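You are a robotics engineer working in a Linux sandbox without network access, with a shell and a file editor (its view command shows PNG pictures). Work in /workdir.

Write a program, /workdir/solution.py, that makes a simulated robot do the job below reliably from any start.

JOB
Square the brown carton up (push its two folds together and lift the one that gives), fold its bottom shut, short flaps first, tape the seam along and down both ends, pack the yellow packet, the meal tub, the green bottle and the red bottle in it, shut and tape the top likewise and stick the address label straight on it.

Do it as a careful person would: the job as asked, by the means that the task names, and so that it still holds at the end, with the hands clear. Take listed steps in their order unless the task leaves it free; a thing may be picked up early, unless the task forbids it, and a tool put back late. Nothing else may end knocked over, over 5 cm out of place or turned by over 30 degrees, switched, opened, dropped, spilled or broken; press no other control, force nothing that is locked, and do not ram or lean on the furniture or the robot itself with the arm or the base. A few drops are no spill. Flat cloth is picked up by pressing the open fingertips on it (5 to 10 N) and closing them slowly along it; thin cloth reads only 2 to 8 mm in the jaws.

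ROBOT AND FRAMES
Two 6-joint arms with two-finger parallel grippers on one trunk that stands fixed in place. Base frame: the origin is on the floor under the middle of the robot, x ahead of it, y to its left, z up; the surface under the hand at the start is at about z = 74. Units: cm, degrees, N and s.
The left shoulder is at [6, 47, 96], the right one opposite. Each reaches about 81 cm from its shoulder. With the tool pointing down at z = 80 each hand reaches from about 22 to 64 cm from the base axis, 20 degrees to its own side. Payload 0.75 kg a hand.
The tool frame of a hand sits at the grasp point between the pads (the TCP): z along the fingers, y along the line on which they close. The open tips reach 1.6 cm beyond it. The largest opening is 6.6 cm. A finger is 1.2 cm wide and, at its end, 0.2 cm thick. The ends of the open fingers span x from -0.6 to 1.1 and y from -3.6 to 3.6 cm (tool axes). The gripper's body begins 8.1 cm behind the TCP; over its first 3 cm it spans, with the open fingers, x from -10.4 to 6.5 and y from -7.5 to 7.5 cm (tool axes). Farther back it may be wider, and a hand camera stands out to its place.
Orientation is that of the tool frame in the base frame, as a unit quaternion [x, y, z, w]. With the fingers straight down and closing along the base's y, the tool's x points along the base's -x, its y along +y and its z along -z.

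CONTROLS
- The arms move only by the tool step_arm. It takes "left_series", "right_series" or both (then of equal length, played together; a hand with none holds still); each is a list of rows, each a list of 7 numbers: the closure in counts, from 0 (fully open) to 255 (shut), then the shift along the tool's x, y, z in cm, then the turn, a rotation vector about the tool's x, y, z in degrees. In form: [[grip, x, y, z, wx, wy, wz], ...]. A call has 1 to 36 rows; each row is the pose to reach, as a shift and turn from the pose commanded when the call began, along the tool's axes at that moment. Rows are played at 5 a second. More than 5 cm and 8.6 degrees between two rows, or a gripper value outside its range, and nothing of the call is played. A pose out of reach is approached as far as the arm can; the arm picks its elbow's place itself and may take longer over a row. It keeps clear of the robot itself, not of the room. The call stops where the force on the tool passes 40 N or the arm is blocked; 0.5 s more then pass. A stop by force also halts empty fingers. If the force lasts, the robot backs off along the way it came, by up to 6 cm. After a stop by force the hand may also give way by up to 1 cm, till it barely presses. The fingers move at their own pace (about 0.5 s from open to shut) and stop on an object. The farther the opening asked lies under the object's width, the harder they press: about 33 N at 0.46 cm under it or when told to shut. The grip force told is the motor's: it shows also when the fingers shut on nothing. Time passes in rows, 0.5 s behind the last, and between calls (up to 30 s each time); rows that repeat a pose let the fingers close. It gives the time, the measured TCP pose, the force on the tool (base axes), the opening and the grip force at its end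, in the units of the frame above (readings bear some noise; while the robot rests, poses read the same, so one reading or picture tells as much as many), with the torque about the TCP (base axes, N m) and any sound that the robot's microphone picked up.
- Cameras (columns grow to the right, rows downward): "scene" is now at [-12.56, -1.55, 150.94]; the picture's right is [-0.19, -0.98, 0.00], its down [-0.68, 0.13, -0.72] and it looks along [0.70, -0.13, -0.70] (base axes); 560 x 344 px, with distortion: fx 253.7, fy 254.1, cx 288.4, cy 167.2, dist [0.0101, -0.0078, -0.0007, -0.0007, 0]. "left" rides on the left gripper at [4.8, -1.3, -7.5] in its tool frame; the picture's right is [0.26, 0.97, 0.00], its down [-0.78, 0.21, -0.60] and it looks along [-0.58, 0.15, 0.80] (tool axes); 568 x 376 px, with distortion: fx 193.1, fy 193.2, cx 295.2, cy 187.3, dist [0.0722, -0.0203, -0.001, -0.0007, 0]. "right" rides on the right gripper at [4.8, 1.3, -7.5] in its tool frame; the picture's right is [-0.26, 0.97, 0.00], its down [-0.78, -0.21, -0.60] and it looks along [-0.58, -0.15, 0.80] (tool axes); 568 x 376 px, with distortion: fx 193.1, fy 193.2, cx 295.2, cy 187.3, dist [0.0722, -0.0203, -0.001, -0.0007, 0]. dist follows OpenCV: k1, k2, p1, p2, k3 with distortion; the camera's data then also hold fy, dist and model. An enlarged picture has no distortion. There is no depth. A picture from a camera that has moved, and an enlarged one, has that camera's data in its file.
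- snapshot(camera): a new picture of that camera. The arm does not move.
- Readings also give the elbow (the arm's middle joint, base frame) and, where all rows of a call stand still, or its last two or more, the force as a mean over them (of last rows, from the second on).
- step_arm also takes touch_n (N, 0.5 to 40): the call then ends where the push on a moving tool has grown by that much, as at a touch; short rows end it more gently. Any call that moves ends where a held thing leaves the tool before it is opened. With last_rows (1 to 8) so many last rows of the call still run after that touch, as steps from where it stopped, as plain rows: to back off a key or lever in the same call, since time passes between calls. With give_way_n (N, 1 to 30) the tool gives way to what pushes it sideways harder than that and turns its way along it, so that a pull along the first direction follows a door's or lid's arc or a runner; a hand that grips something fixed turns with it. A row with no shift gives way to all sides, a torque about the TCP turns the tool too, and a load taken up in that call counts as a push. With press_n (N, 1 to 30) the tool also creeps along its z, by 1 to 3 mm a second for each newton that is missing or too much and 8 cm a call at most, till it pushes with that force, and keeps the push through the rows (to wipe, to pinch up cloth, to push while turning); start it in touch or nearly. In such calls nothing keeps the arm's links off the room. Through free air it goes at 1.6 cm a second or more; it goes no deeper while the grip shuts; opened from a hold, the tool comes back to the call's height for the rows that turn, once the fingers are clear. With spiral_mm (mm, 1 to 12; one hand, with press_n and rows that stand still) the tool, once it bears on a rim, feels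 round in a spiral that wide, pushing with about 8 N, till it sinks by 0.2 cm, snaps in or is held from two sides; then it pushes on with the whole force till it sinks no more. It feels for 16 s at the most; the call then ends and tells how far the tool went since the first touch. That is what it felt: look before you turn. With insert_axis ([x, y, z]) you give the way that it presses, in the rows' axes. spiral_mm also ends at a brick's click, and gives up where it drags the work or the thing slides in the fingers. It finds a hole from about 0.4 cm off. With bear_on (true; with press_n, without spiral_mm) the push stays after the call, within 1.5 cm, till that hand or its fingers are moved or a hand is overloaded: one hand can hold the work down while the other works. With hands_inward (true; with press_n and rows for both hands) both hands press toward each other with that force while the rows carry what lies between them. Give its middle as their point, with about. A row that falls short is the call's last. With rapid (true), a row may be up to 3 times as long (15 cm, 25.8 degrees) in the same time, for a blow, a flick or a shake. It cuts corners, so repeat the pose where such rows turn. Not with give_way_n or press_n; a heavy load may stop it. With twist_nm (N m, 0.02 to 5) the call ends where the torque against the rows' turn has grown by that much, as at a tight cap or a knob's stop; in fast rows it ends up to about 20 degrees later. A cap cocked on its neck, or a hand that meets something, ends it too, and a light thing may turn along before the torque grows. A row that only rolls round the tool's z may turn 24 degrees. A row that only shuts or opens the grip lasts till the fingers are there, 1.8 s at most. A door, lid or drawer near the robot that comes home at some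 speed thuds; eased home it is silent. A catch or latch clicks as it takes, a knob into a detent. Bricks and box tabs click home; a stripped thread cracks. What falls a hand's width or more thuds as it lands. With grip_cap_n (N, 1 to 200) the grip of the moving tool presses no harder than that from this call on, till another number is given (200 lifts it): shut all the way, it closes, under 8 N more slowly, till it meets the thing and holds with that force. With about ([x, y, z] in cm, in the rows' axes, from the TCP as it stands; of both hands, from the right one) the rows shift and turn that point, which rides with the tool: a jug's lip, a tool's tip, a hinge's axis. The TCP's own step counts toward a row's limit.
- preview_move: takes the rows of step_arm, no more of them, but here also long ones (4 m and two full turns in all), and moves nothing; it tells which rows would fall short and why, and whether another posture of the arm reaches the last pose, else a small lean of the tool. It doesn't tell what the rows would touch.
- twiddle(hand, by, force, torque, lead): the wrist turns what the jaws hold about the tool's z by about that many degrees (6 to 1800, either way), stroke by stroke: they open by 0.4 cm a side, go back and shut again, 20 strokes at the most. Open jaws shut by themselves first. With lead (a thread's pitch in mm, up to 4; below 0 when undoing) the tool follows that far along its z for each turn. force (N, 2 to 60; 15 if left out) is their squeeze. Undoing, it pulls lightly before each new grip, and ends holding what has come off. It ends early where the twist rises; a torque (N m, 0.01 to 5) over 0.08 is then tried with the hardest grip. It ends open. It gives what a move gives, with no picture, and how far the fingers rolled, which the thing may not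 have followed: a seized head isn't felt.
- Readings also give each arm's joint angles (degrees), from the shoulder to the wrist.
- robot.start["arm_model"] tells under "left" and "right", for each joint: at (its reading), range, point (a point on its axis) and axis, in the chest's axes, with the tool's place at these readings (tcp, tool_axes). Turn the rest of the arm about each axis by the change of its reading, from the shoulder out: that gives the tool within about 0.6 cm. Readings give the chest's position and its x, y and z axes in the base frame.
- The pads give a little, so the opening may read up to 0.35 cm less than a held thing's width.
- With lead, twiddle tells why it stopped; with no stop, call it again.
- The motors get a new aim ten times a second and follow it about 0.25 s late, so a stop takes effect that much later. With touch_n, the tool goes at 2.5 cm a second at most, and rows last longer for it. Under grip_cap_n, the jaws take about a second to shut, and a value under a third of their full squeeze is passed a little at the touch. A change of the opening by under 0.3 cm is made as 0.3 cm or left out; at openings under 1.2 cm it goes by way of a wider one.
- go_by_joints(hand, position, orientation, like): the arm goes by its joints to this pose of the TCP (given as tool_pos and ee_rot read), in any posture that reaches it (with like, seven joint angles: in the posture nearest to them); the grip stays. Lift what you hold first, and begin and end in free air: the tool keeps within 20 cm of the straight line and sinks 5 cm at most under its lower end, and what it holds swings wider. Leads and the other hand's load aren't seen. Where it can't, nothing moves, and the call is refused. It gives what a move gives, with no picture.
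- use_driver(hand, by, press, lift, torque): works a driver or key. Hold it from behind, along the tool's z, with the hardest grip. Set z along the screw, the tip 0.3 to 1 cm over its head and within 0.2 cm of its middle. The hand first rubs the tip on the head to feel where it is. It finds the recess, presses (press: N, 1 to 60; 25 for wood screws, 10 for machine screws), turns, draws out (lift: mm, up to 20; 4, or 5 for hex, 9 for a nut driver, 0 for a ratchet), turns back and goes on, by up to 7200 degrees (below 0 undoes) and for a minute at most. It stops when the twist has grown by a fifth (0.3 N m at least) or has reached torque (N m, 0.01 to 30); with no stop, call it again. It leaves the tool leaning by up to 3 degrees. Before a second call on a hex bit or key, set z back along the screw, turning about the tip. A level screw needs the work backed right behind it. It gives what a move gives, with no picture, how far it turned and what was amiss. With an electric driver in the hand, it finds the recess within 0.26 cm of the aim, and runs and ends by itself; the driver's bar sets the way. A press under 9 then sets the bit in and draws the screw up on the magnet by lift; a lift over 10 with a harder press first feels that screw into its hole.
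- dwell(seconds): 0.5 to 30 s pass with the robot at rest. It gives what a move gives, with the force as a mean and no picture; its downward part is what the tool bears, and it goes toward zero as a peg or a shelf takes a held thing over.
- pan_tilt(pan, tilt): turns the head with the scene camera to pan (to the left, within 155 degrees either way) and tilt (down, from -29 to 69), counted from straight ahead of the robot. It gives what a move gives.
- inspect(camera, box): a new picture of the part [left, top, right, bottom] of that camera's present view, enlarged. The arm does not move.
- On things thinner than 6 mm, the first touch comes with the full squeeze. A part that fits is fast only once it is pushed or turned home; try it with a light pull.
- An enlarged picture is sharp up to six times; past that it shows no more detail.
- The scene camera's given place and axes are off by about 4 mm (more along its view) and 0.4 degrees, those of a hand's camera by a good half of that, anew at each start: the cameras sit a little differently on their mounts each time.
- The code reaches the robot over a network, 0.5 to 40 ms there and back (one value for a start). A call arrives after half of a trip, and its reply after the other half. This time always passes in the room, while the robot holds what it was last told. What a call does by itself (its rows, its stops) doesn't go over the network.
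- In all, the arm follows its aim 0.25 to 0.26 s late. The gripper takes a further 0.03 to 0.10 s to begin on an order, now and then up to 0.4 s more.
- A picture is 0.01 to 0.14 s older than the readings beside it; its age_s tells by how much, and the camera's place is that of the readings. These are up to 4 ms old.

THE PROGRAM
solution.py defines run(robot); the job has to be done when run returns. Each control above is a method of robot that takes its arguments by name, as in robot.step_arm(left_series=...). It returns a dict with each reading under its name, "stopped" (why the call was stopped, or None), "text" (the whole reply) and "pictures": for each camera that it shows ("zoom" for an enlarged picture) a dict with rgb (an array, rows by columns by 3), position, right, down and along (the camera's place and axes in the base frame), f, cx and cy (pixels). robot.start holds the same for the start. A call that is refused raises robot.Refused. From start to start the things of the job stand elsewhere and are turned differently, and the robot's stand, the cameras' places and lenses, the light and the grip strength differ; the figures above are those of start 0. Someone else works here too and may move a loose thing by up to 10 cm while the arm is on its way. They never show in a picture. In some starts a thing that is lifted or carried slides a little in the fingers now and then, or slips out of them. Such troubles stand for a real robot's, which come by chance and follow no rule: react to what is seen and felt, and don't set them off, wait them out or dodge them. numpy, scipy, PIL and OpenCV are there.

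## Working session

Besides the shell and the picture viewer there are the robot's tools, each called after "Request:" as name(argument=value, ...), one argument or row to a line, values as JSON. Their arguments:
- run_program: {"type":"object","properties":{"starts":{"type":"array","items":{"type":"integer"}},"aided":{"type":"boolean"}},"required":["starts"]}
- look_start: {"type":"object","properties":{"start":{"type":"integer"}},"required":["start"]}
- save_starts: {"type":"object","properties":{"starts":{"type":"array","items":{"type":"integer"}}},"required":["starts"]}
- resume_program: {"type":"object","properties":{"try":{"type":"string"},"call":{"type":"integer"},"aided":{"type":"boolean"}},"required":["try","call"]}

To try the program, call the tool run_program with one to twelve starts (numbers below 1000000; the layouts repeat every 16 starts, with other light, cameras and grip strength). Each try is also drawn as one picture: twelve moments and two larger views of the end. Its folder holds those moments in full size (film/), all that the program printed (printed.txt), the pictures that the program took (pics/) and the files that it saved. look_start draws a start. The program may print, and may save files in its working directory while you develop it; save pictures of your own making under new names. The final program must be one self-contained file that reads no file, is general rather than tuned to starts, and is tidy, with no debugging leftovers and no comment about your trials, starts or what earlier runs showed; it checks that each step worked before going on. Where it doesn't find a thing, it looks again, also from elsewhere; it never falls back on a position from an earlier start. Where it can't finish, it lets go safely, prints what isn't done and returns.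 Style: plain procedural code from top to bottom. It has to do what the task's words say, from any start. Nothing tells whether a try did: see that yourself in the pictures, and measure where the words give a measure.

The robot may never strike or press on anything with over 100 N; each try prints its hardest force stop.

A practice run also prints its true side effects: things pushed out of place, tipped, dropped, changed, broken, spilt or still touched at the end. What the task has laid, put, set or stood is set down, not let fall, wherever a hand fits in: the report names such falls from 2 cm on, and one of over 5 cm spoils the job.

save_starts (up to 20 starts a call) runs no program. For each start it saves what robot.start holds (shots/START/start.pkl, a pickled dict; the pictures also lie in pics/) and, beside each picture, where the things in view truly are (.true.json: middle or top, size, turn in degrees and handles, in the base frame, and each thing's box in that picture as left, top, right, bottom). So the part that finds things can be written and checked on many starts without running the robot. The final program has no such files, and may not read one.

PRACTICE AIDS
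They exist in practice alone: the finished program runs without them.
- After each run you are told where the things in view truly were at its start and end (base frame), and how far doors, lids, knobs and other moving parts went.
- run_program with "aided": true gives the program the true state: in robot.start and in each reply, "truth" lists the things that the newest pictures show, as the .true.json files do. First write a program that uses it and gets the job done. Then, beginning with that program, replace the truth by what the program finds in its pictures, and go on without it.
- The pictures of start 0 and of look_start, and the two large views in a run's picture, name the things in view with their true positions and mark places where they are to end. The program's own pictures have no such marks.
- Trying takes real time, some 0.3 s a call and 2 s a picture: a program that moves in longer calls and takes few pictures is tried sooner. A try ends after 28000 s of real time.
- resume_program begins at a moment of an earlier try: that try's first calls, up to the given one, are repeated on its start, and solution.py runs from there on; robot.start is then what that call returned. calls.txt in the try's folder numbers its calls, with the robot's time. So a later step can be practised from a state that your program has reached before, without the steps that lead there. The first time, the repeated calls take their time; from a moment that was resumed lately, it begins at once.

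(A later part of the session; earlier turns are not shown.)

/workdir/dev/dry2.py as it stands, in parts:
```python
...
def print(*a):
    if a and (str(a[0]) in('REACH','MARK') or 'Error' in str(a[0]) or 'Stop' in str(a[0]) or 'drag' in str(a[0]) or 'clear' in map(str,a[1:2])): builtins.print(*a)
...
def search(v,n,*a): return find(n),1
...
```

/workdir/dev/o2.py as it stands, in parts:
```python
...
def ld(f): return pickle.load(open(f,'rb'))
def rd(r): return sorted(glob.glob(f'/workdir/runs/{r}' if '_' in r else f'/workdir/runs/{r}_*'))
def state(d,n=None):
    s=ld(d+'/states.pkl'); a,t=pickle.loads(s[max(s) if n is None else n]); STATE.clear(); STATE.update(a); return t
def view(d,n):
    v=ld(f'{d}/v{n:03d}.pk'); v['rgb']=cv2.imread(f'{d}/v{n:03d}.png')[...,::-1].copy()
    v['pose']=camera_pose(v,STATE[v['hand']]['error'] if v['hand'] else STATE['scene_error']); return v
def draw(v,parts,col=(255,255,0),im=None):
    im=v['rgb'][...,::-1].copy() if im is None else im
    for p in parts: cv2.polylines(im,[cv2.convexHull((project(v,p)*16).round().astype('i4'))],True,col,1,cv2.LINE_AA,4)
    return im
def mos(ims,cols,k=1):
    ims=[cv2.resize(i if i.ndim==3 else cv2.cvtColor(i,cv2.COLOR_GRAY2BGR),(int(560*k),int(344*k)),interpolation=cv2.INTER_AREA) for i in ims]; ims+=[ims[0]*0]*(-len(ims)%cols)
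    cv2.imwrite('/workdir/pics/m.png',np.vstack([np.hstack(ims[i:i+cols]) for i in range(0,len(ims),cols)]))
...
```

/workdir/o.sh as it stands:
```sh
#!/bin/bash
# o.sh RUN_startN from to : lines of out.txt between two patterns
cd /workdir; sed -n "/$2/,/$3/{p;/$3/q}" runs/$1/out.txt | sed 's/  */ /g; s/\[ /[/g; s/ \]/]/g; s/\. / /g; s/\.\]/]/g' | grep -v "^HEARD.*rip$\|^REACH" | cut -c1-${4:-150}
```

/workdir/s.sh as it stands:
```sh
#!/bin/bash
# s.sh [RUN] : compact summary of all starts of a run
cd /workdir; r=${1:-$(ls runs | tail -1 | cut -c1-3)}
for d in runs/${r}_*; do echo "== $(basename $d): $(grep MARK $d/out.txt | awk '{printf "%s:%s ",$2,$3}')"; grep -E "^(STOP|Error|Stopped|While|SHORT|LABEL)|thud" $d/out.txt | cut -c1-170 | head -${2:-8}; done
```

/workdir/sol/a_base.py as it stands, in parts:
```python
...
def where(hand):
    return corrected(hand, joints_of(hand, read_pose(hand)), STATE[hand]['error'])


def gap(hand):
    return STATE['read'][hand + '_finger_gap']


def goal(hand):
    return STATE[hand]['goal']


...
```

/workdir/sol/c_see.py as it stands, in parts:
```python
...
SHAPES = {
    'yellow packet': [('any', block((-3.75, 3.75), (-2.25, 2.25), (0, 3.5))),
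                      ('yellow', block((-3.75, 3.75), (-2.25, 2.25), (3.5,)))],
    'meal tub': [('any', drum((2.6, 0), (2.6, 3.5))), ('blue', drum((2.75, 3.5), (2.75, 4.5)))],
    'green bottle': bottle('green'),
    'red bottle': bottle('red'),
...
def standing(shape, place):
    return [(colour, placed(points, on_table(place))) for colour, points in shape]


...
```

Request:
run_program(
  starts=[18,19,22,25,26,28,29,30],
  aided=true,
)

```text
start 18: the program ran to its end; ended at 349 s after 177 calls; force stops 0; side effects: none; picture: runs/081_start18/film.png
truly, at the start (base frame, cm): brown carton middle [44.0, -4.8, 74.2], turned -109.0 degrees; yellow packet middle [46.3, 28.6, 75.7], turned 92.0 degrees; brown carton inside top [39.5, -3.3, 81.8], turned -109.0 degrees; meal tub middle [31.9, 29.2, 76.2], turned 69.0 degrees; green bottle middle [36.5, 14.7, 78.2], turned 112.0 degrees; red bottle middle [27.8, 19.0, 78.2], turned -103.0 degrees; address label middle [58.8, 17.8, 81.5], turned -101.0 degrees; brown carton left bottom flap middle [36.8, 1.4, 74.8], turned to 0.0 degrees (shut 90.0, open 0.0); brown carton front bottom flap middle [35.3, -1.8, 74.2], turned to 0.0 degrees (shut 90.0, open 0.0); label feeder middle [61.4, 17.3, 77.7], turned -101.0 degrees; brown carton back bottom flap middle [30.4, -16.0, 75.1], turned to 0.0 degrees (shut 90.0, open 0.0); brown carton left wall middle [45.1, -1.5, 74.8], turned to 2.0 degrees (shut 90.0, open 0.0); brown carton back wall middle [39.1, -19.0, 75.1], turned to 178.0 degrees (shut 90.0, open 0.0); brown carton left top flap middle [53.4, -4.3, 74.8], turned to 0.0 degrees (shut 90.0, open 0.0); brown carton front top flap middle [52.6, -7.8, 74.2], turned to 0.0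 degrees (shut 90.0, open 0.0); brown carton back top flap middle [47.7, -22.0, 75.1], turned to 0.0 degrees (shut 90.0, open 0.0)
truly, at the end (base frame, cm): yellow packet middle [46.3, 28.6, 75.7], turned 92.0 degrees; brown carton inside top [44.4, -8.8, 91.6], turned 175.0 degrees; meal tub middle [31.9, 29.2, 76.2], turned 69.0 degrees; green bottle middle [36.5, 14.7, 78.2], turned 112.0 degrees; red bottle middle [27.8, 19.0, 78.2], turned -103.0 degrees; address label middle [58.8, 17.8, 81.5], turned -101.0 degrees; red tape gun middle [48.1, -43.4, 76.9], turned 7.0 degrees; brown carton back wall middle [43.5, -16.5, 86.9], turned to 91.1 degrees (shut 90.0, open 0.0); brown carton back bottom flap middle [43.8, -13.6, 94.7], turned to 49.1 degrees (shut 90.0, open 0.0)
truly, parts that move: brown carton left bottom flap turns from 90 (shut) to 0 (open) degrees: 0 at the start, 0 to 90 on the way, 86 at the end; brown carton front bottom flap turns from 90 (shut) to 0 (open) degrees: 0 at the start, 0 to 47.8 on the way, 20.1 at the end; brown carton back bottom flap turns from 90 (shut) to 0 (open) degrees: 0 at the start, -0.7 to 90.3 on the way, 49.1 at the end; brown carton left wall turns from 90 (shut) to 0 (open) degrees: 2 at the start, 2 to 135 on the way, 88.9 at the end; brown carton back wall turns from 90 (shut) to 0 (open) degrees: 178 at the start, 45 to 178 on the way, 91.1 at the end; brown carton left top flap turns from 90 (shut) to 0 (open) degrees: 0 at the start, 0 to 0 on the way, -0 at the end; brown carton front top flap turns from 90 (shut) to 0 (open) degrees: 0 at the start, -2.7 to 2.8 on the way, -2.7 at the end; brown carton back top flap turns from 90 (shut) to 0 (open) degrees: 0 at the start, -0.1 to 5.1 on the way,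 1.3 at the end

start 19: the program ran to its end; ended at 2849 s after 759 calls; force stops 0; side effects: none; picture: runs/081_start19/film.png
truly, at the start (base frame, cm): yellow packet middle [53.3, 27.4, 75.7], turned -5.0 degrees; brown carton inside top [45.8, -6.3, 81.8], turned -87.0 degrees; meal tub middle [52.8, 11.9, 76.2], turned 99.0 degrees; green bottle middle [40.0, 13.7, 78.2], turned 116.0 degrees; red bottle middle [43.4, 24.5, 78.2], turned -146.0 degrees; address label middle [64.2, 14.5, 81.5], turned -112.0 degrees; brown carton front bottom flap middle [41.4, -6.5, 74.2], turned to 0.0 degrees (shut 90.0, open 0.0); brown carton left bottom flap middle [41.6, -3.0, 74.8], turned to 0.0 degrees (shut 90.0, open 0.0); brown carton back bottom flap middle [42.2, -21.5, 75.1], turned to 0.0 degrees (shut 90.0, open 0.0); brown carton left wall middle [50.3, -2.5, 74.8], turned to 2.0 degrees (shut 90.0, open 0.0); brown carton back wall middle [51.3, -21.0, 75.1], turned to 178.0 degrees (shut 90.0, open 0.0); brown carton left top flap middle [59.0, -2.0, 74.8], turned to 0.0 degrees (shut 90.0, open 0.0); brown carton front top flap middle [59.6, -5.5, 74.2], turned to 0.0 degrees (shut 90.0, open 0.0); brown carton back top flap middle [60.5, -20.5, 75.1], turned to 0.0 degrees (shut 90.0, open 0.0); label feeder middle [66.6, 13.6, 77.7], turned -112.0 degrees
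truly, at the end (base frame, cm): brown carton middle [54.5, -0.3, 79.6], turned -90.0 degrees; yellow packet middle [53.3, 27.4, 75.7], turned -5.0 degrees; meal tub middle [52.1, 13.7, 76.2], turned 85.0 degrees; green bottle middle [40.0, 13.7, 78.2], turned 116.0 degrees; red bottle middle [43.4, 24.5, 78.2], turned -146.0 degrees; address label middle [64.2, 14.5, 81.5], turned -112.0 degrees; red tape gun middle [54.1, -39.2, 76.9], turned 14.0 degrees
truly, parts that move: brown carton front bottom flap turns from 90 (shut) to 0 (open) degrees: 0 at the start, 0 to 90.3 on the way, 90 at the end; brown carton left bottom flap turns from 90 (shut) to 0 (open) degrees: 0 at the start, 0 to 100.8 on the way, 89.7 at the end; brown carton back bottom flap turns from 90 (shut) to 0 (open) degrees: 0 at the start, -0.1 to 90.3 on the way, 89.8 at the end; brown carton left wall turns from 90 (shut) to 0 (open) degrees: 2 at the start, 2 to 135 on the way, 87.4 at the end; brown carton back wall turns from 90 (shut) to 0 (open) degrees: 178 at the start, 45 to 178 on the way, 92.6 at the end; brown carton left top flap turns from 90 (shut) to 0 (open) degrees: 0 at the start, -0.8 to 0 on the way, -0.7 at the end; brown carton front top flap turns from 90 (shut) to 0 (open) degrees: 0 at the start, -1.5 to 2.7 on the way, 0 at the end; brown carton back top flap turns from 90 (shut) to 0 (open) degrees: 0 at the start, -51.3 to 3.4 on the way, -29.7 at the end

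start 22: the program ran to its end; ended at 244 s after 158 calls; force stops 0; side effects: none; picture: runs/081_start22/film.png
truly, at the start (base frame, cm): brown carton middle [50.0, -4.0, 74.2], turned -90.0 degrees; yellow packet middle [54.6, 31.7, 75.7], turned 180.0 degrees; brown carton inside top [45.3, -4.0, 81.8], turned -90.0 degrees; meal tub middle [49.8, 24.4, 76.2], turned 177.0 degrees; green bottle middle [33.6, 21.8, 78.2], turned -9.0 degrees; red bottle middle [49.0, 13.8, 78.2], turned 50.0 degrees; address label middle [61.0, 17.0, 81.5], turned -90.0 degrees; brown carton left bottom flap middle [41.3, -0.5, 74.8], turned to 0.0 degrees (shut 90.0, open 0.0); brown carton front bottom flap middle [40.9, -4.0, 74.2], turned to 0.0 degrees (shut 90.0, open 0.0); brown carton back bottom flap middle [40.9, -19.0, 75.1], turned to 0.0 degrees (shut 90.0, open 0.0); brown carton left wall middle [50.0, -0.5, 74.8], turned to 2.0 degrees (shut 90.0, open 0.0); label feeder middle [63.6, 17.0, 77.7], turned -90.0 degrees; brown carton back wall middle [50.0, -19.0, 75.1], turned to 178.0 degrees (shut 90.0, open 0.0); brown carton left top flap middle [58.7, -0.5, 74.8], turned to 0.0 degrees (shut 90.0, open 0.0); brown carton front top flap middle [59.1, -4.0, 74.2], turned to 0.0 degrees (shut 90.0, open 0.0); brown carton back top flap middle [59.1, -19.0, 75.1], turned to 0.0 degrees (shut 90.0, open 0.0)
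truly, at the end (base frame, cm): yellow packet middle [54.6, 31.7, 75.7], turned 180.0 degrees; brown carton inside top [34.1, -15.0, 81.8], turned -71.0 degrees; meal tub middle [49.8, 24.4, 76.2], turned 177.0 degrees; green bottle middle [33.6, 21.8, 78.2], turned -9.0 degrees; red bottle middle [49.0, 13.8, 78.2], turned 50.0 degrees; address label middle [61.0, 17.0, 81.5], turned -90.0 degrees; brown carton right bottom flap middle [36.3, -33.8, 74.4], turned to -0.0 degrees (shut 90.0, open 0.0); brown carton back bottom flap middle [34.8, -30.6, 75.1], turned to 0.0 degrees (shut 90.0, open 0.0); red tape gun middle [51.6, -42.3, 76.9], turned 9.0 degrees; brown carton back wall middle [43.4, -27.6, 75.1], turned to 178.0 degrees (shut 90.0, open 0.0)
truly, parts that move: brown carton left bottom flap turns from 90 (shut) to 0 (open) degrees: 0 at the start, 0 to 0 on the way, 0 at the end; brown carton front bottom flap turns from 90 (shut) to 0 (open) degrees: 0 at the start, 0 to 0.1 on the way, 0.1 at the end; brown carton back bottom flap turns from 90 (shut) to 0 (open) degrees: 0 at the start, 0 to 0 on the way, 0 at the end; brown carton left wall turns from 90 (shut) to 0 (open) degrees: 2 at the start, 2 to 2 on the way, 2 at the end; brown carton back wall turns from 90 (shut) to 0 (open) degrees: 178 at the start, 178 to 178 on the way, 178 at the end; brown carton left top flap turns from 90 (shut) to 0 (open) degrees: 0 at the start, 0 to 0 on the way, 0 at the end; brown carton front top flap turns from 90 (shut) to 0 (open) degrees: 0 at the start, 0 to 0.1 on the way, 0.1 at the end; brown carton back top flap turns from 90 (shut) to 0 (open) degrees: 0 at the start, 0 to 0 on the way, 0 at the end

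start 25: the program ran to its end; ended at 465 s after 213 calls; force stops 0; side effects: none; picture: runs/081_start25/film.png
truly, at the start (base frame, cm): yellow packet middle [49.4, 27.8, 75.7], turned 153.0 degrees; brown carton inside top [37.8, -6.5, 81.8], turned -91.0 degrees; meal tub middle [37.8, 10.5, 76.2], turned 93.0 degrees; green bottle middle [32.1, 19.9, 78.2], turned -101.0 degrees; red bottle middle [33.6, 29.4, 78.2], turned -154.0 degrees; address label middle [46.9, 15.3, 81.5], turned -85.0 degrees; brown carton left bottom flap middle [33.9, -2.9, 74.8], turned to 0.0 degrees (shut 90.0, open 0.0); brown carton front bottom flap middle [33.4, -6.4, 74.2], turned to 0.0 degrees (shut 90.0, open 0.0); brown carton left wall middle [42.6, -3.1, 74.8], turned to 2.0 degrees (shut 90.0, open 0.0); brown carton back bottom flap middle [33.0, -21.4, 75.1], turned to 0.0 degrees (shut 90.0, open 0.0); brown carton back wall middle [42.2, -21.6, 75.1], turned to 178.0 degrees (shut 90.0, open 0.0); brown carton left top flap middle [51.4, -3.3, 74.8], turned to 0.0 degrees (shut 90.0, open 0.0); brown carton front top flap middle [51.7, -6.8, 74.2], turned to 0.0 degrees (shut 90.0, open 0.0); brown carton back top flap middle [51.3, -21.8, 75.1], turned to 0.0 degrees (shut 90.0, open 0.0); label feeder middle [49.5, 15.5, 77.7], turned -85.0 degrees; carton leaflet middle [73.5, -1.5, 87.3], turned -91.0 degrees
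truly, at the end (base frame, cm): brown carton middle [44.9, -1.7, 86.9], turned 177.0 degrees; yellow packet middle [49.4, 27.8, 75.7], turned 153.0 degrees; brown carton inside top [44.6, -9.4, 91.6], turned 177.0 degrees; meal tub middle [37.7, 11.6, 76.2], turned 94.0 degrees; green bottle middle [32.1, 19.9, 78.2], turned -101.0 degrees; red bottle middle [33.6, 29.4, 78.2], turned -154.0 degrees; address label middle [46.9, 15.3, 81.5], turned -86.0 degrees; red tape gun middle [54.1, -42.0, 76.9], turned 35.0 degrees; brown carton back wall middle [44.0, -17.1, 86.9], turned to 90.7 degrees (shut 90.0, open 0.0); brown carton back bottom flap middle [44.2, -14.2, 94.7], turned to 48.7 degrees (shut 90.0, open 0.0)
truly, parts that move: brown carton left bottom flap turns from 90 (shut) to 0 (open) degrees: 0 at the start, 0 to 90 on the way, 86.3 at the end; brown carton front bottom flap turns from 90 (shut) to 0 (open) degrees: 0 at the start, 0 to 47.4 on the way, 19.9 at the end; brown carton left wall turns from 90 (shut) to 0 (open) degrees: 2 at the start, 2 to 135 on the way, 89.3 at the end; brown carton back bottom flap turns from 90 (shut) to 0 (open) degrees: 0 at the start, 0 to 90.3 on the way, 48.7 at the end; brown carton back wall turns from 90 (shut) to 0 (open) degrees: 178 at the start, 45 to 178 on the way, 90.7 at the end; brown carton left top flap turns from 90 (shut) to 0 (open) degrees: 0 at the start, 0 to 0 on the way, 0 at the end; brown carton front top flap turns from 90 (shut) to 0 (open) degrees: 0 at the start, -0.2 to 3.3 on the way, 0.7 at the end; brown carton back top flap turns from 90 (shut) to 0 (open) degrees: 0 at the start, -1.5 to 1.7 on the way, 0.5 at the end

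start 26: the program ran to its end; ended at 439 s after 249 calls; force stops 0; side effects: none; picture: runs/081_start26/film.png
truly, at the start (base frame, cm): brown carton middle [50.0, -4.0, 74.2], turned -90.0 degrees; yellow packet middle [47.2, 32.0, 75.7], turned 40.0 degrees; brown carton inside top [45.3, -4.0, 81.8], turned -90.0 degrees; meal tub middle [33.6, 28.9, 76.2], turned -23.0 degrees; green bottle middle [43.5, 13.2, 78.2], turned -60.0 degrees; red bottle middle [36.0, 18.2, 78.2], turned -111.0 degrees; address label middle [61.0, 17.0, 81.5], turned -90.0 degrees; brown carton left bottom flap middle [41.3, -0.5, 74.8], turned to 0.0 degrees (shut 90.0, open 0.0); brown carton front bottom flap middle [40.9, -4.0, 74.2], turned to 0.0 degrees (shut 90.0, open 0.0); brown carton back bottom flap middle [40.9, -19.0, 75.1], turned to 0.0 degrees (shut 90.0, open 0.0); brown carton left wall middle [50.0, -0.5, 74.8], turned to 2.0 degrees (shut 90.0, open 0.0); brown carton back wall middle [50.0, -19.0, 75.1], turned to 178.0 degrees (shut 90.0, open 0.0); brown carton left top flap middle [58.7, -0.5, 74.8], turned to 0.0 degrees (shut 90.0, open 0.0); brown carton front top flap middle [59.1, -4.0, 74.2], turned to 0.0 degrees (shut 90.0, open 0.0); label feeder middle [63.6, 17.0, 77.7], turned -90.0 degrees; brown carton back top flap middle [59.1, -19.0, 75.1], turned to 0.0 degrees (shut 90.0, open 0.0)
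truly, at the end (base frame, cm): brown carton middle [41.9, -1.1, 86.9], turned -177.0 degrees; yellow packet middle [47.2, 32.0, 75.7], turned 40.0 degrees; brown carton inside top [42.3, -8.8, 91.6], turned -177.0 degrees; meal tub middle [33.6, 28.9, 76.2], turned -23.0 degrees; green bottle middle [43.5, 13.2, 78.2], turned -60.0 degrees; red bottle middle [36.0, 18.2, 78.2], turned -111.0 degrees; address label middle [61.0, 17.0, 81.5], turned -90.0 degrees; red tape gun middle [48.6, -65.9, 76.9], turned 0.0 degrees; brown carton back wall middle [42.6, -16.4, 86.9], turned to 90.6 degrees (shut 90.0, open 0.0); brown carton back bottom flap middle [42.5, -13.6, 94.7], turned to 49.1 degrees (shut 90.0, open 0.0)
truly, parts that move: brown carton left bottom flap turns from 90 (shut) to 0 (open) degrees: 0 at the start, 0 to 98.7 on the way, 86.4 at the end; brown carton front bottom flap turns from 90 (shut) to 0 (open) degrees: 0 at the start, -1.5 to 44.1 on the way, 18.3 at the end; brown carton back bottom flap turns from 90 (shut) to 0 (open) degrees: 0 at the start, -1.5 to 90.4 on the way, 49.1 at the end; brown carton left wall turns from 90 (shut) to 0 (open) degrees: 2 at the start, 2 to 135 on the way, 89.4 at the end; brown carton back wall turns from 90 (shut) to 0 (open) degrees: 178 at the start, 45 to 178 on the way, 90.6 at the end; brown carton left top flap turns from 90 (shut) to 0 (open) degrees: 0 at the start, 0 to 0 on the way, -0 at the end; brown carton front top flap turns from 90 (shut) to 0 (open) degrees: 0 at the start, -2.5 to 3.3 on the way, -0.4 at the end; brown carton back top flap turns from 90 (shut) to 0 (open) degrees: 0 at the start, -0.7 to 2.8 on the way, 0.6 at the end

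start 28: the program ran to its end; ended at 400 s after 215 calls; force stops 0; side effects: none; picture: runs/081_start28/film.png
truly, at the start (base frame, cm): yellow packet middle [41.3, 27.4, 75.7], turned -143.0 degrees; brown carton inside top [40.3, -4.0, 81.8], turned -90.0 degrees; meal tub middle [46.5, 11.5, 76.2], turned 140.0 degrees; green bottle middle [33.4, 18.3, 78.2], turned -108.0 degrees; red bottle middle [32.8, 25.7, 78.2], turned -63.0 degrees; address label middle [56.0, 17.0, 81.5], turned -90.0 degrees; brown carton front bottom flap middle [35.9, -4.0, 74.2], turned to 0.0 degrees (shut 90.0, open 0.0); brown carton left bottom flap middle [36.3, -0.5, 74.8], turned to 0.0 degrees (shut 90.0, open 0.0); brown carton back bottom flap middle [35.9, -19.0, 75.1], turned to 0.0 degrees (shut 90.0, open 0.0); brown carton left wall middle [45.0, -0.5, 74.8], turned to 2.0 degrees (shut 90.0, open 0.0); brown carton back wall middle [45.0, -19.0, 75.1], turned to 178.0 degrees (shut 90.0, open 0.0); brown carton left top flap middle [53.7, -0.5, 74.8], turned to 0.0 degrees (shut 90.0, open 0.0); brown carton front top flap middle [54.1, -4.0, 74.2], turned to 0.0 degrees (shut 90.0, open 0.0); brown carton back top flap middle [54.1, -19.0, 75.1], turned to 0.0 degrees (shut 90.0, open 0.0); label feeder middle [58.6, 17.0, 77.7], turned -90.0 degrees; red tape gun middle [46.4, -42.1, 76.9], turned 10.0 degrees
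truly, at the end (base frame, cm): yellow packet middle [41.3, 27.4, 75.7], turned -143.0 degrees; brown carton inside top [43.6, -9.0, 91.6], turned 176.0 degrees; meal tub middle [46.5, 11.5, 76.2], turned 140.0 degrees; green bottle middle [33.4, 18.3, 78.2], turned -108.0 degrees; red bottle middle [32.8, 25.7, 78.2], turned -63.0 degrees; address label middle [56.0, 17.0, 81.5], turned -90.0 degrees; red tape gun middle [46.2, -42.0, 76.9], turned 9.0 degrees; brown carton back wall middle [42.8, -16.7, 86.9], turned to 90.8 degrees (shut 90.0, open 0.0); brown carton back bottom flap middle [43.1, -13.8, 94.7], turned to 49.2 degrees (shut 90.0, open 0.0)
truly, parts that move: brown carton front bottom flap turns from 90 (shut) to 0 (open) degrees: 0 at the start, 0 to 48.2 on the way, 20.4 at the end; brown carton left bottom flap turns from 90 (shut) to 0 (open) degrees: 0 at the start, 0 to 90 on the way, 86.3 at the end; brown carton back bottom flap turns from 90 (shut) to 0 (open) degrees: 0 at the start, 0 to 90.3 on the way, 49.2 at the end; brown carton left wall turns from 90 (shut) to 0 (open) degrees: 2 at the start, 2 to 135 on the way, 89.2 at the end; brown carton back wall turns from 90 (shut) to 0 (open) degrees: 178 at the start, 45 to 178 on the way, 90.8 at the end; brown carton left top flap turns from 90 (shut) to 0 (open) degrees: 0 at the start, 0 to 0 on the way, -0 at the end; brown carton front top flap turns from 90 (shut) to 0 (open) degrees: 0 at the start, -0.1 to 3.3 on the way, 0.1 at the end; brown carton back top flap turns from 90 (shut) to 0 (open) degrees: 0 at the start, -0.2 to 3 on the way, 0.8 at the end

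start 29: the program ran to its end; ended at 350 s after 177 calls; force stops 0; side effects: none; picture: runs/081_start29/film.png
truly, at the start (base frame, cm): brown carton middle [42.6, -5.6, 74.2], turned -82.0 degrees; yellow packet middle [64.5, 26.9, 75.7], turned 161.0 degrees; brown carton inside top [38.0, -6.3, 81.8], turned -82.0 degrees; meal tub middle [37.5, 11.3, 76.2], turned 160.0 degrees; green bottle middle [39.0, 22.0, 78.2], turned 0.0 degrees; red bottle middle [39.4, 29.5, 78.2], turned -41.0 degrees; address label middle [51.6, 14.9, 81.5], turned -91.0 degrees; label feeder middle [54.2, 14.8, 77.7], turned -91.0 degrees; brown carton left bottom flap middle [33.5, -3.4, 74.8], turned to 0.0 degrees (shut 90.0, open 0.0); brown carton front bottom flap middle [33.6, -6.9, 74.2], turned to 0.0 degrees (shut 90.0, open 0.0); brown carton left wall middle [42.1, -2.1, 74.8], turned to 2.0 degrees (shut 90.0, open 0.0); brown carton back bottom flap middle [35.8, -21.8, 75.1], turned to 0.0 degrees (shut 90.0, open 0.0); brown carton back wall middle [44.8, -20.4, 75.1], turned to 178.0 degrees (shut 90.0, open 0.0); brown carton left top flap middle [50.8, -0.9, 74.8], turned to 0.0 degrees (shut 90.0, open 0.0); brown carton front top flap middle [51.7, -4.3, 74.2], turned to 0.0 degrees (shut 90.0, open 0.0); brown carton back top flap middle [53.8, -19.1, 75.1], turned to 0.0 degrees (shut 90.0, open 0.0)
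truly, at the end (base frame, cm): brown carton middle [42.7, -0.3, 86.9], turned -173.0 degrees; yellow packet middle [64.5, 26.9, 75.7], turned 161.0 degrees; brown carton inside top [43.6, -7.9, 91.6], turned -173.0 degrees; meal tub middle [37.5, 11.3, 76.2], turned 160.0 degrees; green bottle middle [39.0, 22.0, 78.2], turned 0.0 degrees; red bottle middle [39.4, 29.5, 78.2], turned -41.0 degrees; address label middle [51.6, 14.9, 81.5], turned -91.0 degrees; red tape gun middle [49.9, -39.3, 76.9], turned 19.0 degrees; brown carton back wall middle [44.1, -15.6, 86.9], turned to 91.7 degrees (shut 90.0, open 0.0); brown carton back bottom flap middle [43.8, -12.6, 94.6], turned to 50.8 degrees (shut 90.0, open 0.0)
truly, parts that move: brown carton left bottom flap turns from 90 (shut) to 0 (open) degrees: 0 at the start, 0 to 99.1 on the way, 85.7 at the end; brown carton front bottom flap turns from 90 (shut) to 0 (open) degrees: 0 at the start, 0 to 41.4 on the way, 16.5 at the end; brown carton left wall turns from 90 (shut) to 0 (open) degrees: 2 at the start, 2 to 135 on the way, 88.3 at the end; brown carton back bottom flap turns from 90 (shut) to 0 (open) degrees: 0 at the start, -0.6 to 90.3 on the way, 50.8 at the end; brown carton back wall turns from 90 (shut) to 0 (open) degrees: 178 at the start, 45 to 178 on the way, 91.7 at the end; brown carton left top flap turns from 90 (shut) to 0 (open) degrees: 0 at the start, 0 to 0 on the way, -0 at the end; brown carton front top flap turns from 90 (shut) to 0 (open) degrees: 0 at the start, -3 to 4 on the way, -0.4 at the end; brown carton back top flap turns from 90 (shut) to 0 (open) degrees: 0 at the start, -0.1 to 4.6 on the way, 1.1 at the end

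start 30: the program ran to its end; ended at 3090 s after 733 calls; force stops 4, the hardest at 40 N; side effects: none; picture: runs/081_start30/film.png
truly, at the start (base frame, cm): yellow packet middle [51.1, 12.9, 75.7], turned -40.0 degrees; brown carton inside top [45.3, -4.0, 81.8], turned -90.0 degrees; meal tub middle [34.1, 16.1, 76.2], turned -94.0 degrees; green bottle middle [50.1, 21.9, 78.2], turned 104.0 degrees; red bottle middle [42.2, 32.7, 78.2], turned -29.0 degrees; address label middle [61.0, 17.0, 81.5], turned -90.0 degrees; brown carton back bottom flap middle [40.9, -19.0, 75.1], turned to 0.0 degrees (shut 90.0, open 0.0); brown carton front bottom flap middle [40.9, -4.0, 74.2], turned to 0.0 degrees (shut 90.0, open 0.0); brown carton left bottom flap middle [41.3, -0.5, 74.8], turned to 0.0 degrees (shut 90.0, open 0.0); brown carton back wall middle [50.0, -19.0, 75.1], turned to 178.0 degrees (shut 90.0, open 0.0); brown carton left wall middle [50.0, -0.5, 74.8], turned to 2.0 degrees (shut 90.0, open 0.0); brown carton back top flap middle [59.1, -19.0, 75.1], turned to 0.0 degrees (shut 90.0, open 0.0); brown carton front top flap middle [59.1, -4.0, 74.2], turned to 0.0 degrees (shut 90.0, open 0.0); brown carton left top flap middle [58.7, -0.5, 74.8], turned to 0.0 degrees (shut 90.0, open 0.0); red tape gun middle [51.4, -42.1, 76.9], turned 10.0 degrees; label feeder middle [63.6, 17.0, 77.7], turned -90.0 degrees
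truly, at the end (base frame, cm): brown carton middle [42.9, 2.3, 79.5], turned 25.0 degrees; yellow packet middle [51.1, 12.9, 75.7], turned -40.0 degrees; meal tub middle [34.1, 16.1, 76.2], turned -94.0 degrees; green bottle middle [50.1, 21.9, 78.2], turned 104.0 degrees; red bottle middle [42.2, 32.7, 78.2], turned -29.0 degrees; address label middle [61.0, 17.0, 81.5], turned -90.0 degrees; brown carton left top flap middle [36.4, -9.3, 88.3], turned to 1.5 degrees (shut 90.0, open 0.0); brown carton left wall middle [36.3, -9.3, 79.5], turned to 87.4 degrees (shut 90.0, open 0.0); brown carton back top flap middle [51.0, -13.4, 87.9], turned to -36.2 degrees (shut 90.0, open 0.0); brown carton front top flap middle [42.9, 2.2, 88.7], turned to 1.4 degrees (shut 90.0, open 0.0); brown carton back wall middle [50.0, -11.3, 79.5], turned to 92.6 degrees (shut 90.0, open 0.0); red tape gun middle [51.3, -42.5, 76.9], turned 11.0 degrees; brown carton back bottom flap middle [48.4, -7.9, 74.2], turned to 89.9 degrees (shut 90.0, open 0.0); brown carton right top flap middle [56.6, 0.2, 88.3], turned to 0.0 degrees (shut 90.0, open 0.0)
truly, parts that move: brown carton back bottom flap turns from 90 (shut) to 0 (open) degrees: 0 at the start, -0.9 to 90.3 on the way, 89.9 at the end; brown carton front bottom flap turns from 90 (shut) to 0 (open) degrees: 0 at the start, 0 to 90.1 on the way, 89.9 at the end; brown carton left bottom flap turns from 90 (shut) to 0 (open) degrees: 0 at the start, 0 to 92.7 on the way, 89.7 at the end; brown carton back wall turns from 90 (shut) to 0 (open) degrees: 178 at the start, 45 to 178 on the way, 92.6 at the end; brown carton left wall turns from 90 (shut) to 0 (open) degrees: 2 at the start, 2 to 135 on the way, 87.4 at the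 end; brown carton back top flap turns from 90 (shut) to 0 (open) degrees: 0 at the start, -40.6 to 4.6 on the way, -36.2 at the end; brown carton front top flap turns from 90 (shut) to 0 (open) degrees: 0 at the start, -2.6 to 3.3 on the way, 1.4 at the end; brown carton left top flap turns from 90 (shut) to 0 (open) degrees: 0 at the start, 0 to 4.5 on the way, 1.5 at the end
```

```bash
cd /workdir; ./s.sh 081 3 | sed -E 's/calibrate:[0-9]+ slide_gun:[0-9]+ //; s/Not done.*//' | cut -c1-130; ./o.sh 081_start18 "MARK creased" "Stopped" 120;  ./o.sh 081_start22 "MARK calib" "Stopped" 100 | head -24; ./o.sh 081_start30 "MARK spread" "Stopped" 100 | head -12
```

```text
== 081_start18: square:97 erect_carton:109 creased:128 FAILED:150 
Stopped: the carton is not standing as it should. 
== 081_start19: square:110 erect_carton:122 creased:142 shut:182 gun:195 taped:231 seal:236 turn_over:250 spread:266 FAILED:735 
SHORT 275 ['pack:1487', 'pick:1430', 'drag_clear:1410', 'travel:310', 'send_rows:221']  row 33 (row 33: joint 4 at its end (1 is a
SHORT 279 ['pack:1487', 'pick:1430', 'drag_clear:1410', 'travel:310', 'send_rows:221']  row 25 (row 25: joint 4 at its end (1 is a
SHORT 292 ['pack:1487', 'pick:1430', 'drag_clear:1414', 'send_rows:221']  row 1 (row 1: joint 2, 6 at its end (1 is at the shoulde
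== 081_start22: FAILED:135 
Stopped: the carton could not be squared up. 
== 081_start25: square:133 erect_carton:145 creased:165 FAILED:187 
Stopped: the carton is not standing as it should. 
== 081_start26: square:121 erect_carton:133 creased:152 FAILED:174 
Stopped: the carton is not standing as it should. 
While letting go: the tape gun could not be gripped.
== 081_start28: square:97 erect_carton:108 creased:127 FAILED:149 
Stopped: the carton is not standing as it should. 
== 081_start29: square:97 erect_carton:109 creased:128 FAILED:150 
Stopped: the carton is not standing as it should. 
== 081_start30: square:97 erect_carton:108 creased:128 shut:168 gun:181 taped:217 seal:222 turn_over:236 spread:253 FAILED:707 
SHORT 258 ['pack:1487', 'pick:1430', 'drag_clear:1410', 'travel:310', 'send_rows:221']  row 12 (row 12: joint 2 at its end (1 is a
STOP 259 ['pack:1487', 'pick:1430', 'drag_clear:1410', 'travel:310', 'send_rows:221'] row 34 (left hand): the force on the tool pa
SHORT 264 ['pack:1487', 'pick:1430', 'drag_clear:1410', 'travel:310', 'send_rows:221']  row 1 (row 1: the arm is stretched; short 
MARK creased 128 279.5
95 131 l [37.1 -2.4 93.1] e[0.6 0 0.6] F[1 -2 6] g6.61 r [50 -7.6 94.5] e[-0 0 1.5] F[0 0 7] g0.0
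 131 ft=2 lb=78 lw=88 rb=94 ton [44.5, -1.2, 86.9] y172 t90
see [43.3 -9.9 -11.2 -1.9][90 0 88 0] err[0.2 -0.3 -1.2] 133 lb=86 lw=91 rb=95 ton [44.3, -2.0, 86.9] y170 t90
48 135 l [37.4 -1.8 93.2] e[0.1 -0.3 0.3] F[-4 13 9] g0.61 r [49.6 -9.1 93.8] e[-0.2 0.1 0.8] F[6 5 2] g0.0
 135 fb=40 lb=87 lw=88 rb=95 ton [44.4, -1.7, 86.9] y170 t90
see [43.2 -9.5 -9.9 1.5][89 47 85 0] err[0.3 -0.2 0.1] 137 fb=44 lb=87 lw=88 rb=95 ton [44.4, -1.8, 86.9] y170 t90
see [43.9 -9 -6.4 3.5][90 51 90 90] err[0.3 -0.2 -0.4] 150 bb=90 fb=47 lb=90 lw=88 rb=90 ton [44.6, -1.2, 86.9] y174 t90
Stopped: the carton is not standing as it should Not done: shutting and taping the bottom, turning the carton over, pack
MARK calibrate 44 80.1
NOTE approach 48 tape gun [0 -0 0.8] 0.61
 near 0.6 25292
MARK slide_gun 61 105.6
lying [47.4 -11.2 -10.6 2.5] 71 ton [45.6, -22.0, 74.2] y-101 t0
lying [47.1 -10.5 -8.5 2.5] 79 ton [45.7, -21.6, 74.2] y-98 t0
lying [47 -10.5 -8.4 2.6] 87 ton [45.7, -21.6, 74.2] y-98 t0
lying [47.1 -10.6 -8.5 2.4] 95 ton [45.7, -21.6, 74.2] y-98 t0
lying [47 -10.5 -8.5 2.4] 103 ton [45.7, -21.6, 74.2] y-98 t0
lying [47.1 -10.5 -8.4 2.4] 111 ton [45.7, -21.5, 74.2] y-98 t0
lying [47.1 -10.5 -8.3 2.1] 119 ton [45.7, -21.5, 74.2] y-98 t0
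lying [47 -10.5 -8.4 2.4] 127 ton [45.7, -21.5, 74.2] y-98 t0
lying [47.1 -10.5 -8.5 2.4] 135 ton [45.7, -21.5, 74.2] y-98 t0
Stopped: the carton could not be squared up Not done: squaring the carton up, shutting and taping th
MARK spread 253 502.9
NOTE yellow packet room -0.1 [-81 75 19 -12 68 37]
NOTE drag [3 0 0] -0.13880002186795082
SHORT 258 ['pack:1487', 'pick:1430', 'drag_clear:1410', 'travel:310', 'send_rows:221'] row 12 (row 1
STOP 259 ['pack:1487', 'pick:1430', 'drag_clear:1410', 'travel:310', 'send_rows:221'] row 34 (left h
SHORT 264 ['pack:1487', 'pick:1430', 'drag_clear:1410', 'travel:310', 'send_rows:221'] row 1 (row 1:
SHORT 268 ['pack:1487', 'pick:1430', 'drag_clear:1410', 'travel:310', 'send_rows:221'] row 30 (row 3
SHORT 290 ['pack:1487', 'pick:1430', 'drag_clear:1414', 'send_rows:221'] row 1 (row 1: joint 2 at it
SHORT 293 ['pack:1487', 'pick:1430', 'drag_clear:1416', 'send_rows:221'] row 22 (row 22: joint 6 at 
STOP 300 ['pack:1487', 'pick:1430', 'drag_clear:1416', 'send_rows:221'] row 16 (left hand): the arm 
SHORT 339 ['pack:1487', 'pick:1430', 'drag_clear:1416', 'send_rows:221'] row 23 (row 23: joint 4 at 
SHORT 349 ['pack:1487', 'pick:1430', 'drag_clear:1416', 'send_rows:221'] row 26 (row 26: joint 6 at 
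```

```bash
cd /workdir && python3 - <<'P'
exec(open('/workdir/dev/o2.py').read())
for r,rng in ('081_start22',range(64,79)),('080_start22',range(63,70)):
  d=rd(r)[0]; L=ld(d+'/log.pkl')
  for n,name,kw,rep,fr in L:
    if n in rng and name=='step_arm':
        T=state(d,n); t=T['brown carton']; print(n,fr[-2],where('right')[0].round(1),(where('right')[0]-goal('right')[0]).round(1),rep['right_force'],t['centre'][:2],t['yaw'])
P
for d in runs/080* runs/081*; do echo $(basename $d) $(grep "^lying" $d/out.txt | head -5| cut -d'[' -f2 | cut -d']' -f1 | awk '{printf "(%.0f %.0f %.0f %.0f)",$1,$2,$3,$4}'); done
```

```text
64 travel:310 [ 49.8 -11.3  80.1] [-0.2  0.2 -0.1] [0.6, 0.5, 2.8] [50.0, -4.0] -90.0
65 slide_carton:719 [ 49.8 -11.3  76.7] [-0.1  0.2 -0. ] [1.8, 1.2, 3.3] [50.0, -4.0] -90.0
66 slide_carton:721 [ 49.9 -11.3  76.6] [-0.1  0.2 -0.1] [-5.4, -4.9, 13.0] [50.0, -4.0] -90.0
67 slide_carton:722 [ 43.5 -29.3  76.7] [-0.2  0.9  0. ] [6.5, 4.6, 3.1] [45.6, -21.9] -100.0
68 slide_carton:724 [ 43.2 -29.1  79.9] [-0.3  0.2 -0.3] [0.0, -0.7, -4.6] [45.6, -22.0] -101.0
69 travel:310 [ 43.2 -29.1  87.7] [-0.3  0.2 -0.3] [-0.5, -1.2, -3.8] [45.6, -22.0] -101.0
70 rest:301 [ 30.3 -53.5 103.1] [-0.   0.  -0.5] [-0.1, 0.6, -3.8] [45.6, -22.0] -101.0
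72 travel:310 [ 44.  -29.2  80.3] [-0.2  0.2 -0.1] [1.7, 0.7, 2.5] [45.6, -22.0] -101.0
73 slide_carton:719 [ 44.1 -29.2  76.7] [-0.1  0.3  0. ] [0.4, -0.5, 4.0] [45.6, -22.0] -101.0
74 slide_carton:721 [ 44.1 -29.2  76.7] [-0.1  0.3 -0. ] [1.5, 0.1, 11.7] [45.6, -22.0] -101.0
75 slide_carton:722 [ 44.  -28.7  76.6] [-0.3 -0.4 -0.1] [-8.6, -6.8, 16.4] [45.7, -21.6] -98.0
76 slide_carton:724 [ 43.8 -28.4  80. ] [-0.2  0.3 -0.3] [-0.4, 0.1, -3.6] [45.7, -21.6] -98.0
77 travel:310 [ 43.8 -28.6  87.7] [-0.2  0.1 -0.3] [-1.1, -0.7, -3.7] [45.7, -21.6] -98.0
78 rest:301 [ 30.3 -53.5 103.2] [-0.1  0.  -0.5] [0.5, 0.2, -2.7] [45.7, -21.6] -98.0
63 slide_carton:714 [ 49.9 -11.2  76.7] [-0.1  0.2 -0. ] [0.7, 0.3, 4.6] [50.0, -4.0] -90.0
64 slide_carton:716 [ 49.9 -11.2  76.6] [-0.1  0.2 -0.1] [-2.4, -2.5, 12.1] [50.0, -4.0] -90.0
65 slide_carton:717 [ 43.5 -29.2  76.8] [-0.2  1.   0.1] [7.1, 6.0, 5.0] [43.8, -21.8] -91.0
66 slide_carton:719 [ 43.4 -29.   79.9] [-0.1  0.2 -0.3] [0.2, -0.5, -4.8] [43.7, -21.9] -91.0
67 travel:310 [ 43.3 -29.   87.7] [-0.1  0.2 -0.3] [0.1, -0.4, -4.5] [43.7, -21.9] -91.0
68 rest:301 [ 30.3 -53.4 103.1] [-0.1  0.2 -0.5] [-0.4, -0.1, -3.4] [43.7, -21.9] -91.0
080_start16 (43 -10 1 2)(44 -6 -6 32)(44 -9 1 6)(44 -9 1 22)(44 -9 2 94)
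080_start17 (44 -10 -0 2)(45 -10 -1 31)(45 -11 -0 93)
080_start18 (43 -11 2 1)(44 -10 1 30)(44 -11 2 94)
080_start19 (44 -11 -3 3)(45 -11 -3 30)(45 -12 -2 93)
080_start22 (44 -11 -1 3)(44 -10 -2 31)(44 -11 -2 93)
080_start25 (43 -10 1 1)(44 -10 1 30)(44 -10 2 94)
080_start29 (44 -10 -1 2)(45 -10 -1 30)(45 -10 -1 93)
080_start30 (43 -11 1 2)(44 -11 -0 31)(44 -11 0 93)
081_start18 (43 -11 3 1)(44 -10 2 30)(44 -10 2 94)
081_start19 (44 -11 -3 3)(45 -11 -3 30)(45 -12 -3 93)
081_start22 (47 -11 -11 2)(47 -10 -8 2)(47 -10 -8 3)(47 -11 -8 2)(47 -10 -8 2)
081_start25 (44 -10 1 1)(44 -10 1 30)(44 9 1 45)(43 -11 1 7)(43 -12 1 24)
081_start26 (43 -11 -0 2)(45 -10 -1 30)(45 -9 -2 94)
081_start28 (44 -11 -2 3)(45 -11 -3 31)(45 -10 -1 93)
081_start29 (44 -10 0 1)(45 -10 -0 30)(45 -9 0 94)
081_start30 (43 -11 -1 2)(44 -11 -1 31)(44 -11 -0 94)
```

```bash
cd /workdir && ./o.sh 081_start25 "MARK slide" "MARK square" 110 | sed -n 3,16p; ./o.sh 080_start25 "MARK slide" "MARK square" 110 | sed -n 3,8p; ./o.sh 081_start26 "MARK calib" "MARK slide" 110;  ./o.sh 081_start19 "MARK calib" "MARK slide" 110; ./o.sh 081_start26 "MARK FAILED" "END" 110 | head -5
```

```text
lying [44.3 -10 1 29.7] 82 ton [44.8, -20.7, 74.2] y-89 t0
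roll 85 r [44.5 -34.2 89.4] e[-0.4 0.6 0.1] F[8 -2 -2] g3.08
 85 lw=86 ton [44.9, -21.1, 74.3] y-89 t0
roll 86 r [45 -31.4 89.3] e[0.2 -1.2 -0.2] F[0 -11 8] g3.84
 86 lw=97 ton [45.2, -21.5, 74.3] y-88 t1
roll 90 r [44.1 -26.6 87.5] e[-0.7 -0.4 -1.1] F[-7 -3 0] g4.12
 90 lw=57 ton [44.4, -8.5, 74.2] y-90 t0
roll 92 r [45.2 -22.7 85.4] e[0.5 -1.7 0.1] F[-8 -15 9] g4.6
 92 lw=43 ton [44.9, -2.1, 74.2] y-88 t0
roll 94 r [44.7 -29 89] e[-0.1 -0.3 -0.3] F[6 1 -2] g3.82
 94 lw=45 ton [44.7, -2.1, 74.2] y-89 t0
roll 95 r [44.9 -34 90.1] e[0 -0.3 0.6] F[1 1 2] g3.22
 95 lw=45 ton [44.7, -2.1, 74.2] y-89 t0
lying [44 8.8 1.2 44.7] 98 ton [44.7, -2.1, 74.2] y-89 t0
lying [44.3 -10.1 0.7 30.5] 81 ton [44.7, -20.8, 74.2] y-89 t0
roll 84 r [44.3 -34.5 89.4] e[-0.5 0.4 0.1] F[6 -2 -3] g3.15
 84 lw=85 ton [44.6, -21.3, 74.4] y-89 t1
roll 85 r [44.9 -31.6 89.4] e[0.2 -1.3 -0.2] F[-3 -11 8] g3.61
 85 lw=98 ton [44.9, -21.8, 74.3] y-88 t1
roll 88 r [44.2 -26.1 88.4] e[-0.5 0.3 -0.2] F[-4 -1 6] g3.98
MARK calibrate 44 79.7
NOTE approach 48 tape gun [0.1 -0.3 1] 0.57
 near 0.55 24492
NOTE approach 60 tape gun [0.1 -0.2 0.6] 0.58
 near 0.56 24433
NOTE approach 72 tape gun [0.1 -0.3 0.1] 0.58
 near 0.55 24744
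MARK slide_gun 84 130.3
MARK calibrate 44 78.6
NOTE approach 48 tape gun [0 0.2 -0.1] 0.67
 near 0.61 25210
NOTE approach 60 tape gun [0.2 0.4 -0] 0.67
 near 0.61 24885
MARK slide_gun 72 116.8
MARK FAILED 174 340.5
NOTE approach 188 tape gun [0.1 -0.4 0.9] 0.59
 near 0.57 27406
NOTE approach 201 tape gun [0 -0.4 1.4] 0.58
 near 0.57 27349
```

```bash
cd /workdir && python3 - <<'P'
exec(open('/workdir/dev/o2.py').read())
for d in rd('081'):
  L=ld(d+'/log.pkl'); o=[]
  for n,name,kw,rep,fr in L:
    if name=='step_arm' and 'grip_gun' in ' '.join(fr) and fr[-2].startswith('grip:') and kw['right_series'][-1][0]>250:
        T=state(d,n); o.append(f"z{where('right')[0][2]:.1f} F{rep['right_force'][2]:.0f} g{gap('right')}")
  print(d[-7:],*o[:4],sep=' | ')
d=rd('081_start30')[0]; T=state(d,256); ims=[]
for n in 255,256:
    v=view(d,n); p,s=search(v,'yellow packet',(47,-21),(24,60)); print(p,s); ims.append(draw(v,[q for _,q in standing(SHAPES['yellow packet'],p)]))
ims.append(view(rd('081_start18')[0],150)['rgb'][...,::-1].copy())
mos(ims,3,.62)
P
```

```text
start18 | z75.8 F3 g2.2 | z75.7 F2 g2.17
start19 | z76.1 F8 g2.63 | z76.1 F9 g2.18 | z76.2 F9 g2.22 | z76.2 F9 g2.22
start22 | z75.9 F4 g2.19 | z75.7 F3 g2.18
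start25 | z76.0 F5 g2.21 | z75.8 F3 g2.16
start26 | z75.9 F4 g2.6 | z75.9 F4 g2.6 | z76.0 F6 g2.18 | z76.0 F5 g2.6
start28 | z75.9 F2 g2.18 | z76.0 F5 g2.6 | z76.0 F6 g2.6 | z76.0 F7 g2.6
start29 | z75.8 F2 g2.23 | z75.8 F3 g2.18
start30 | z76.0 F7 g2.2 | z75.8 F6 g2.2 | z75.9 F5 g2.2
[ 20.69 -87.83  64.66] 0.6178744035066613
[ 24.42 -85.21  49.36] 0.5255354801107387
```

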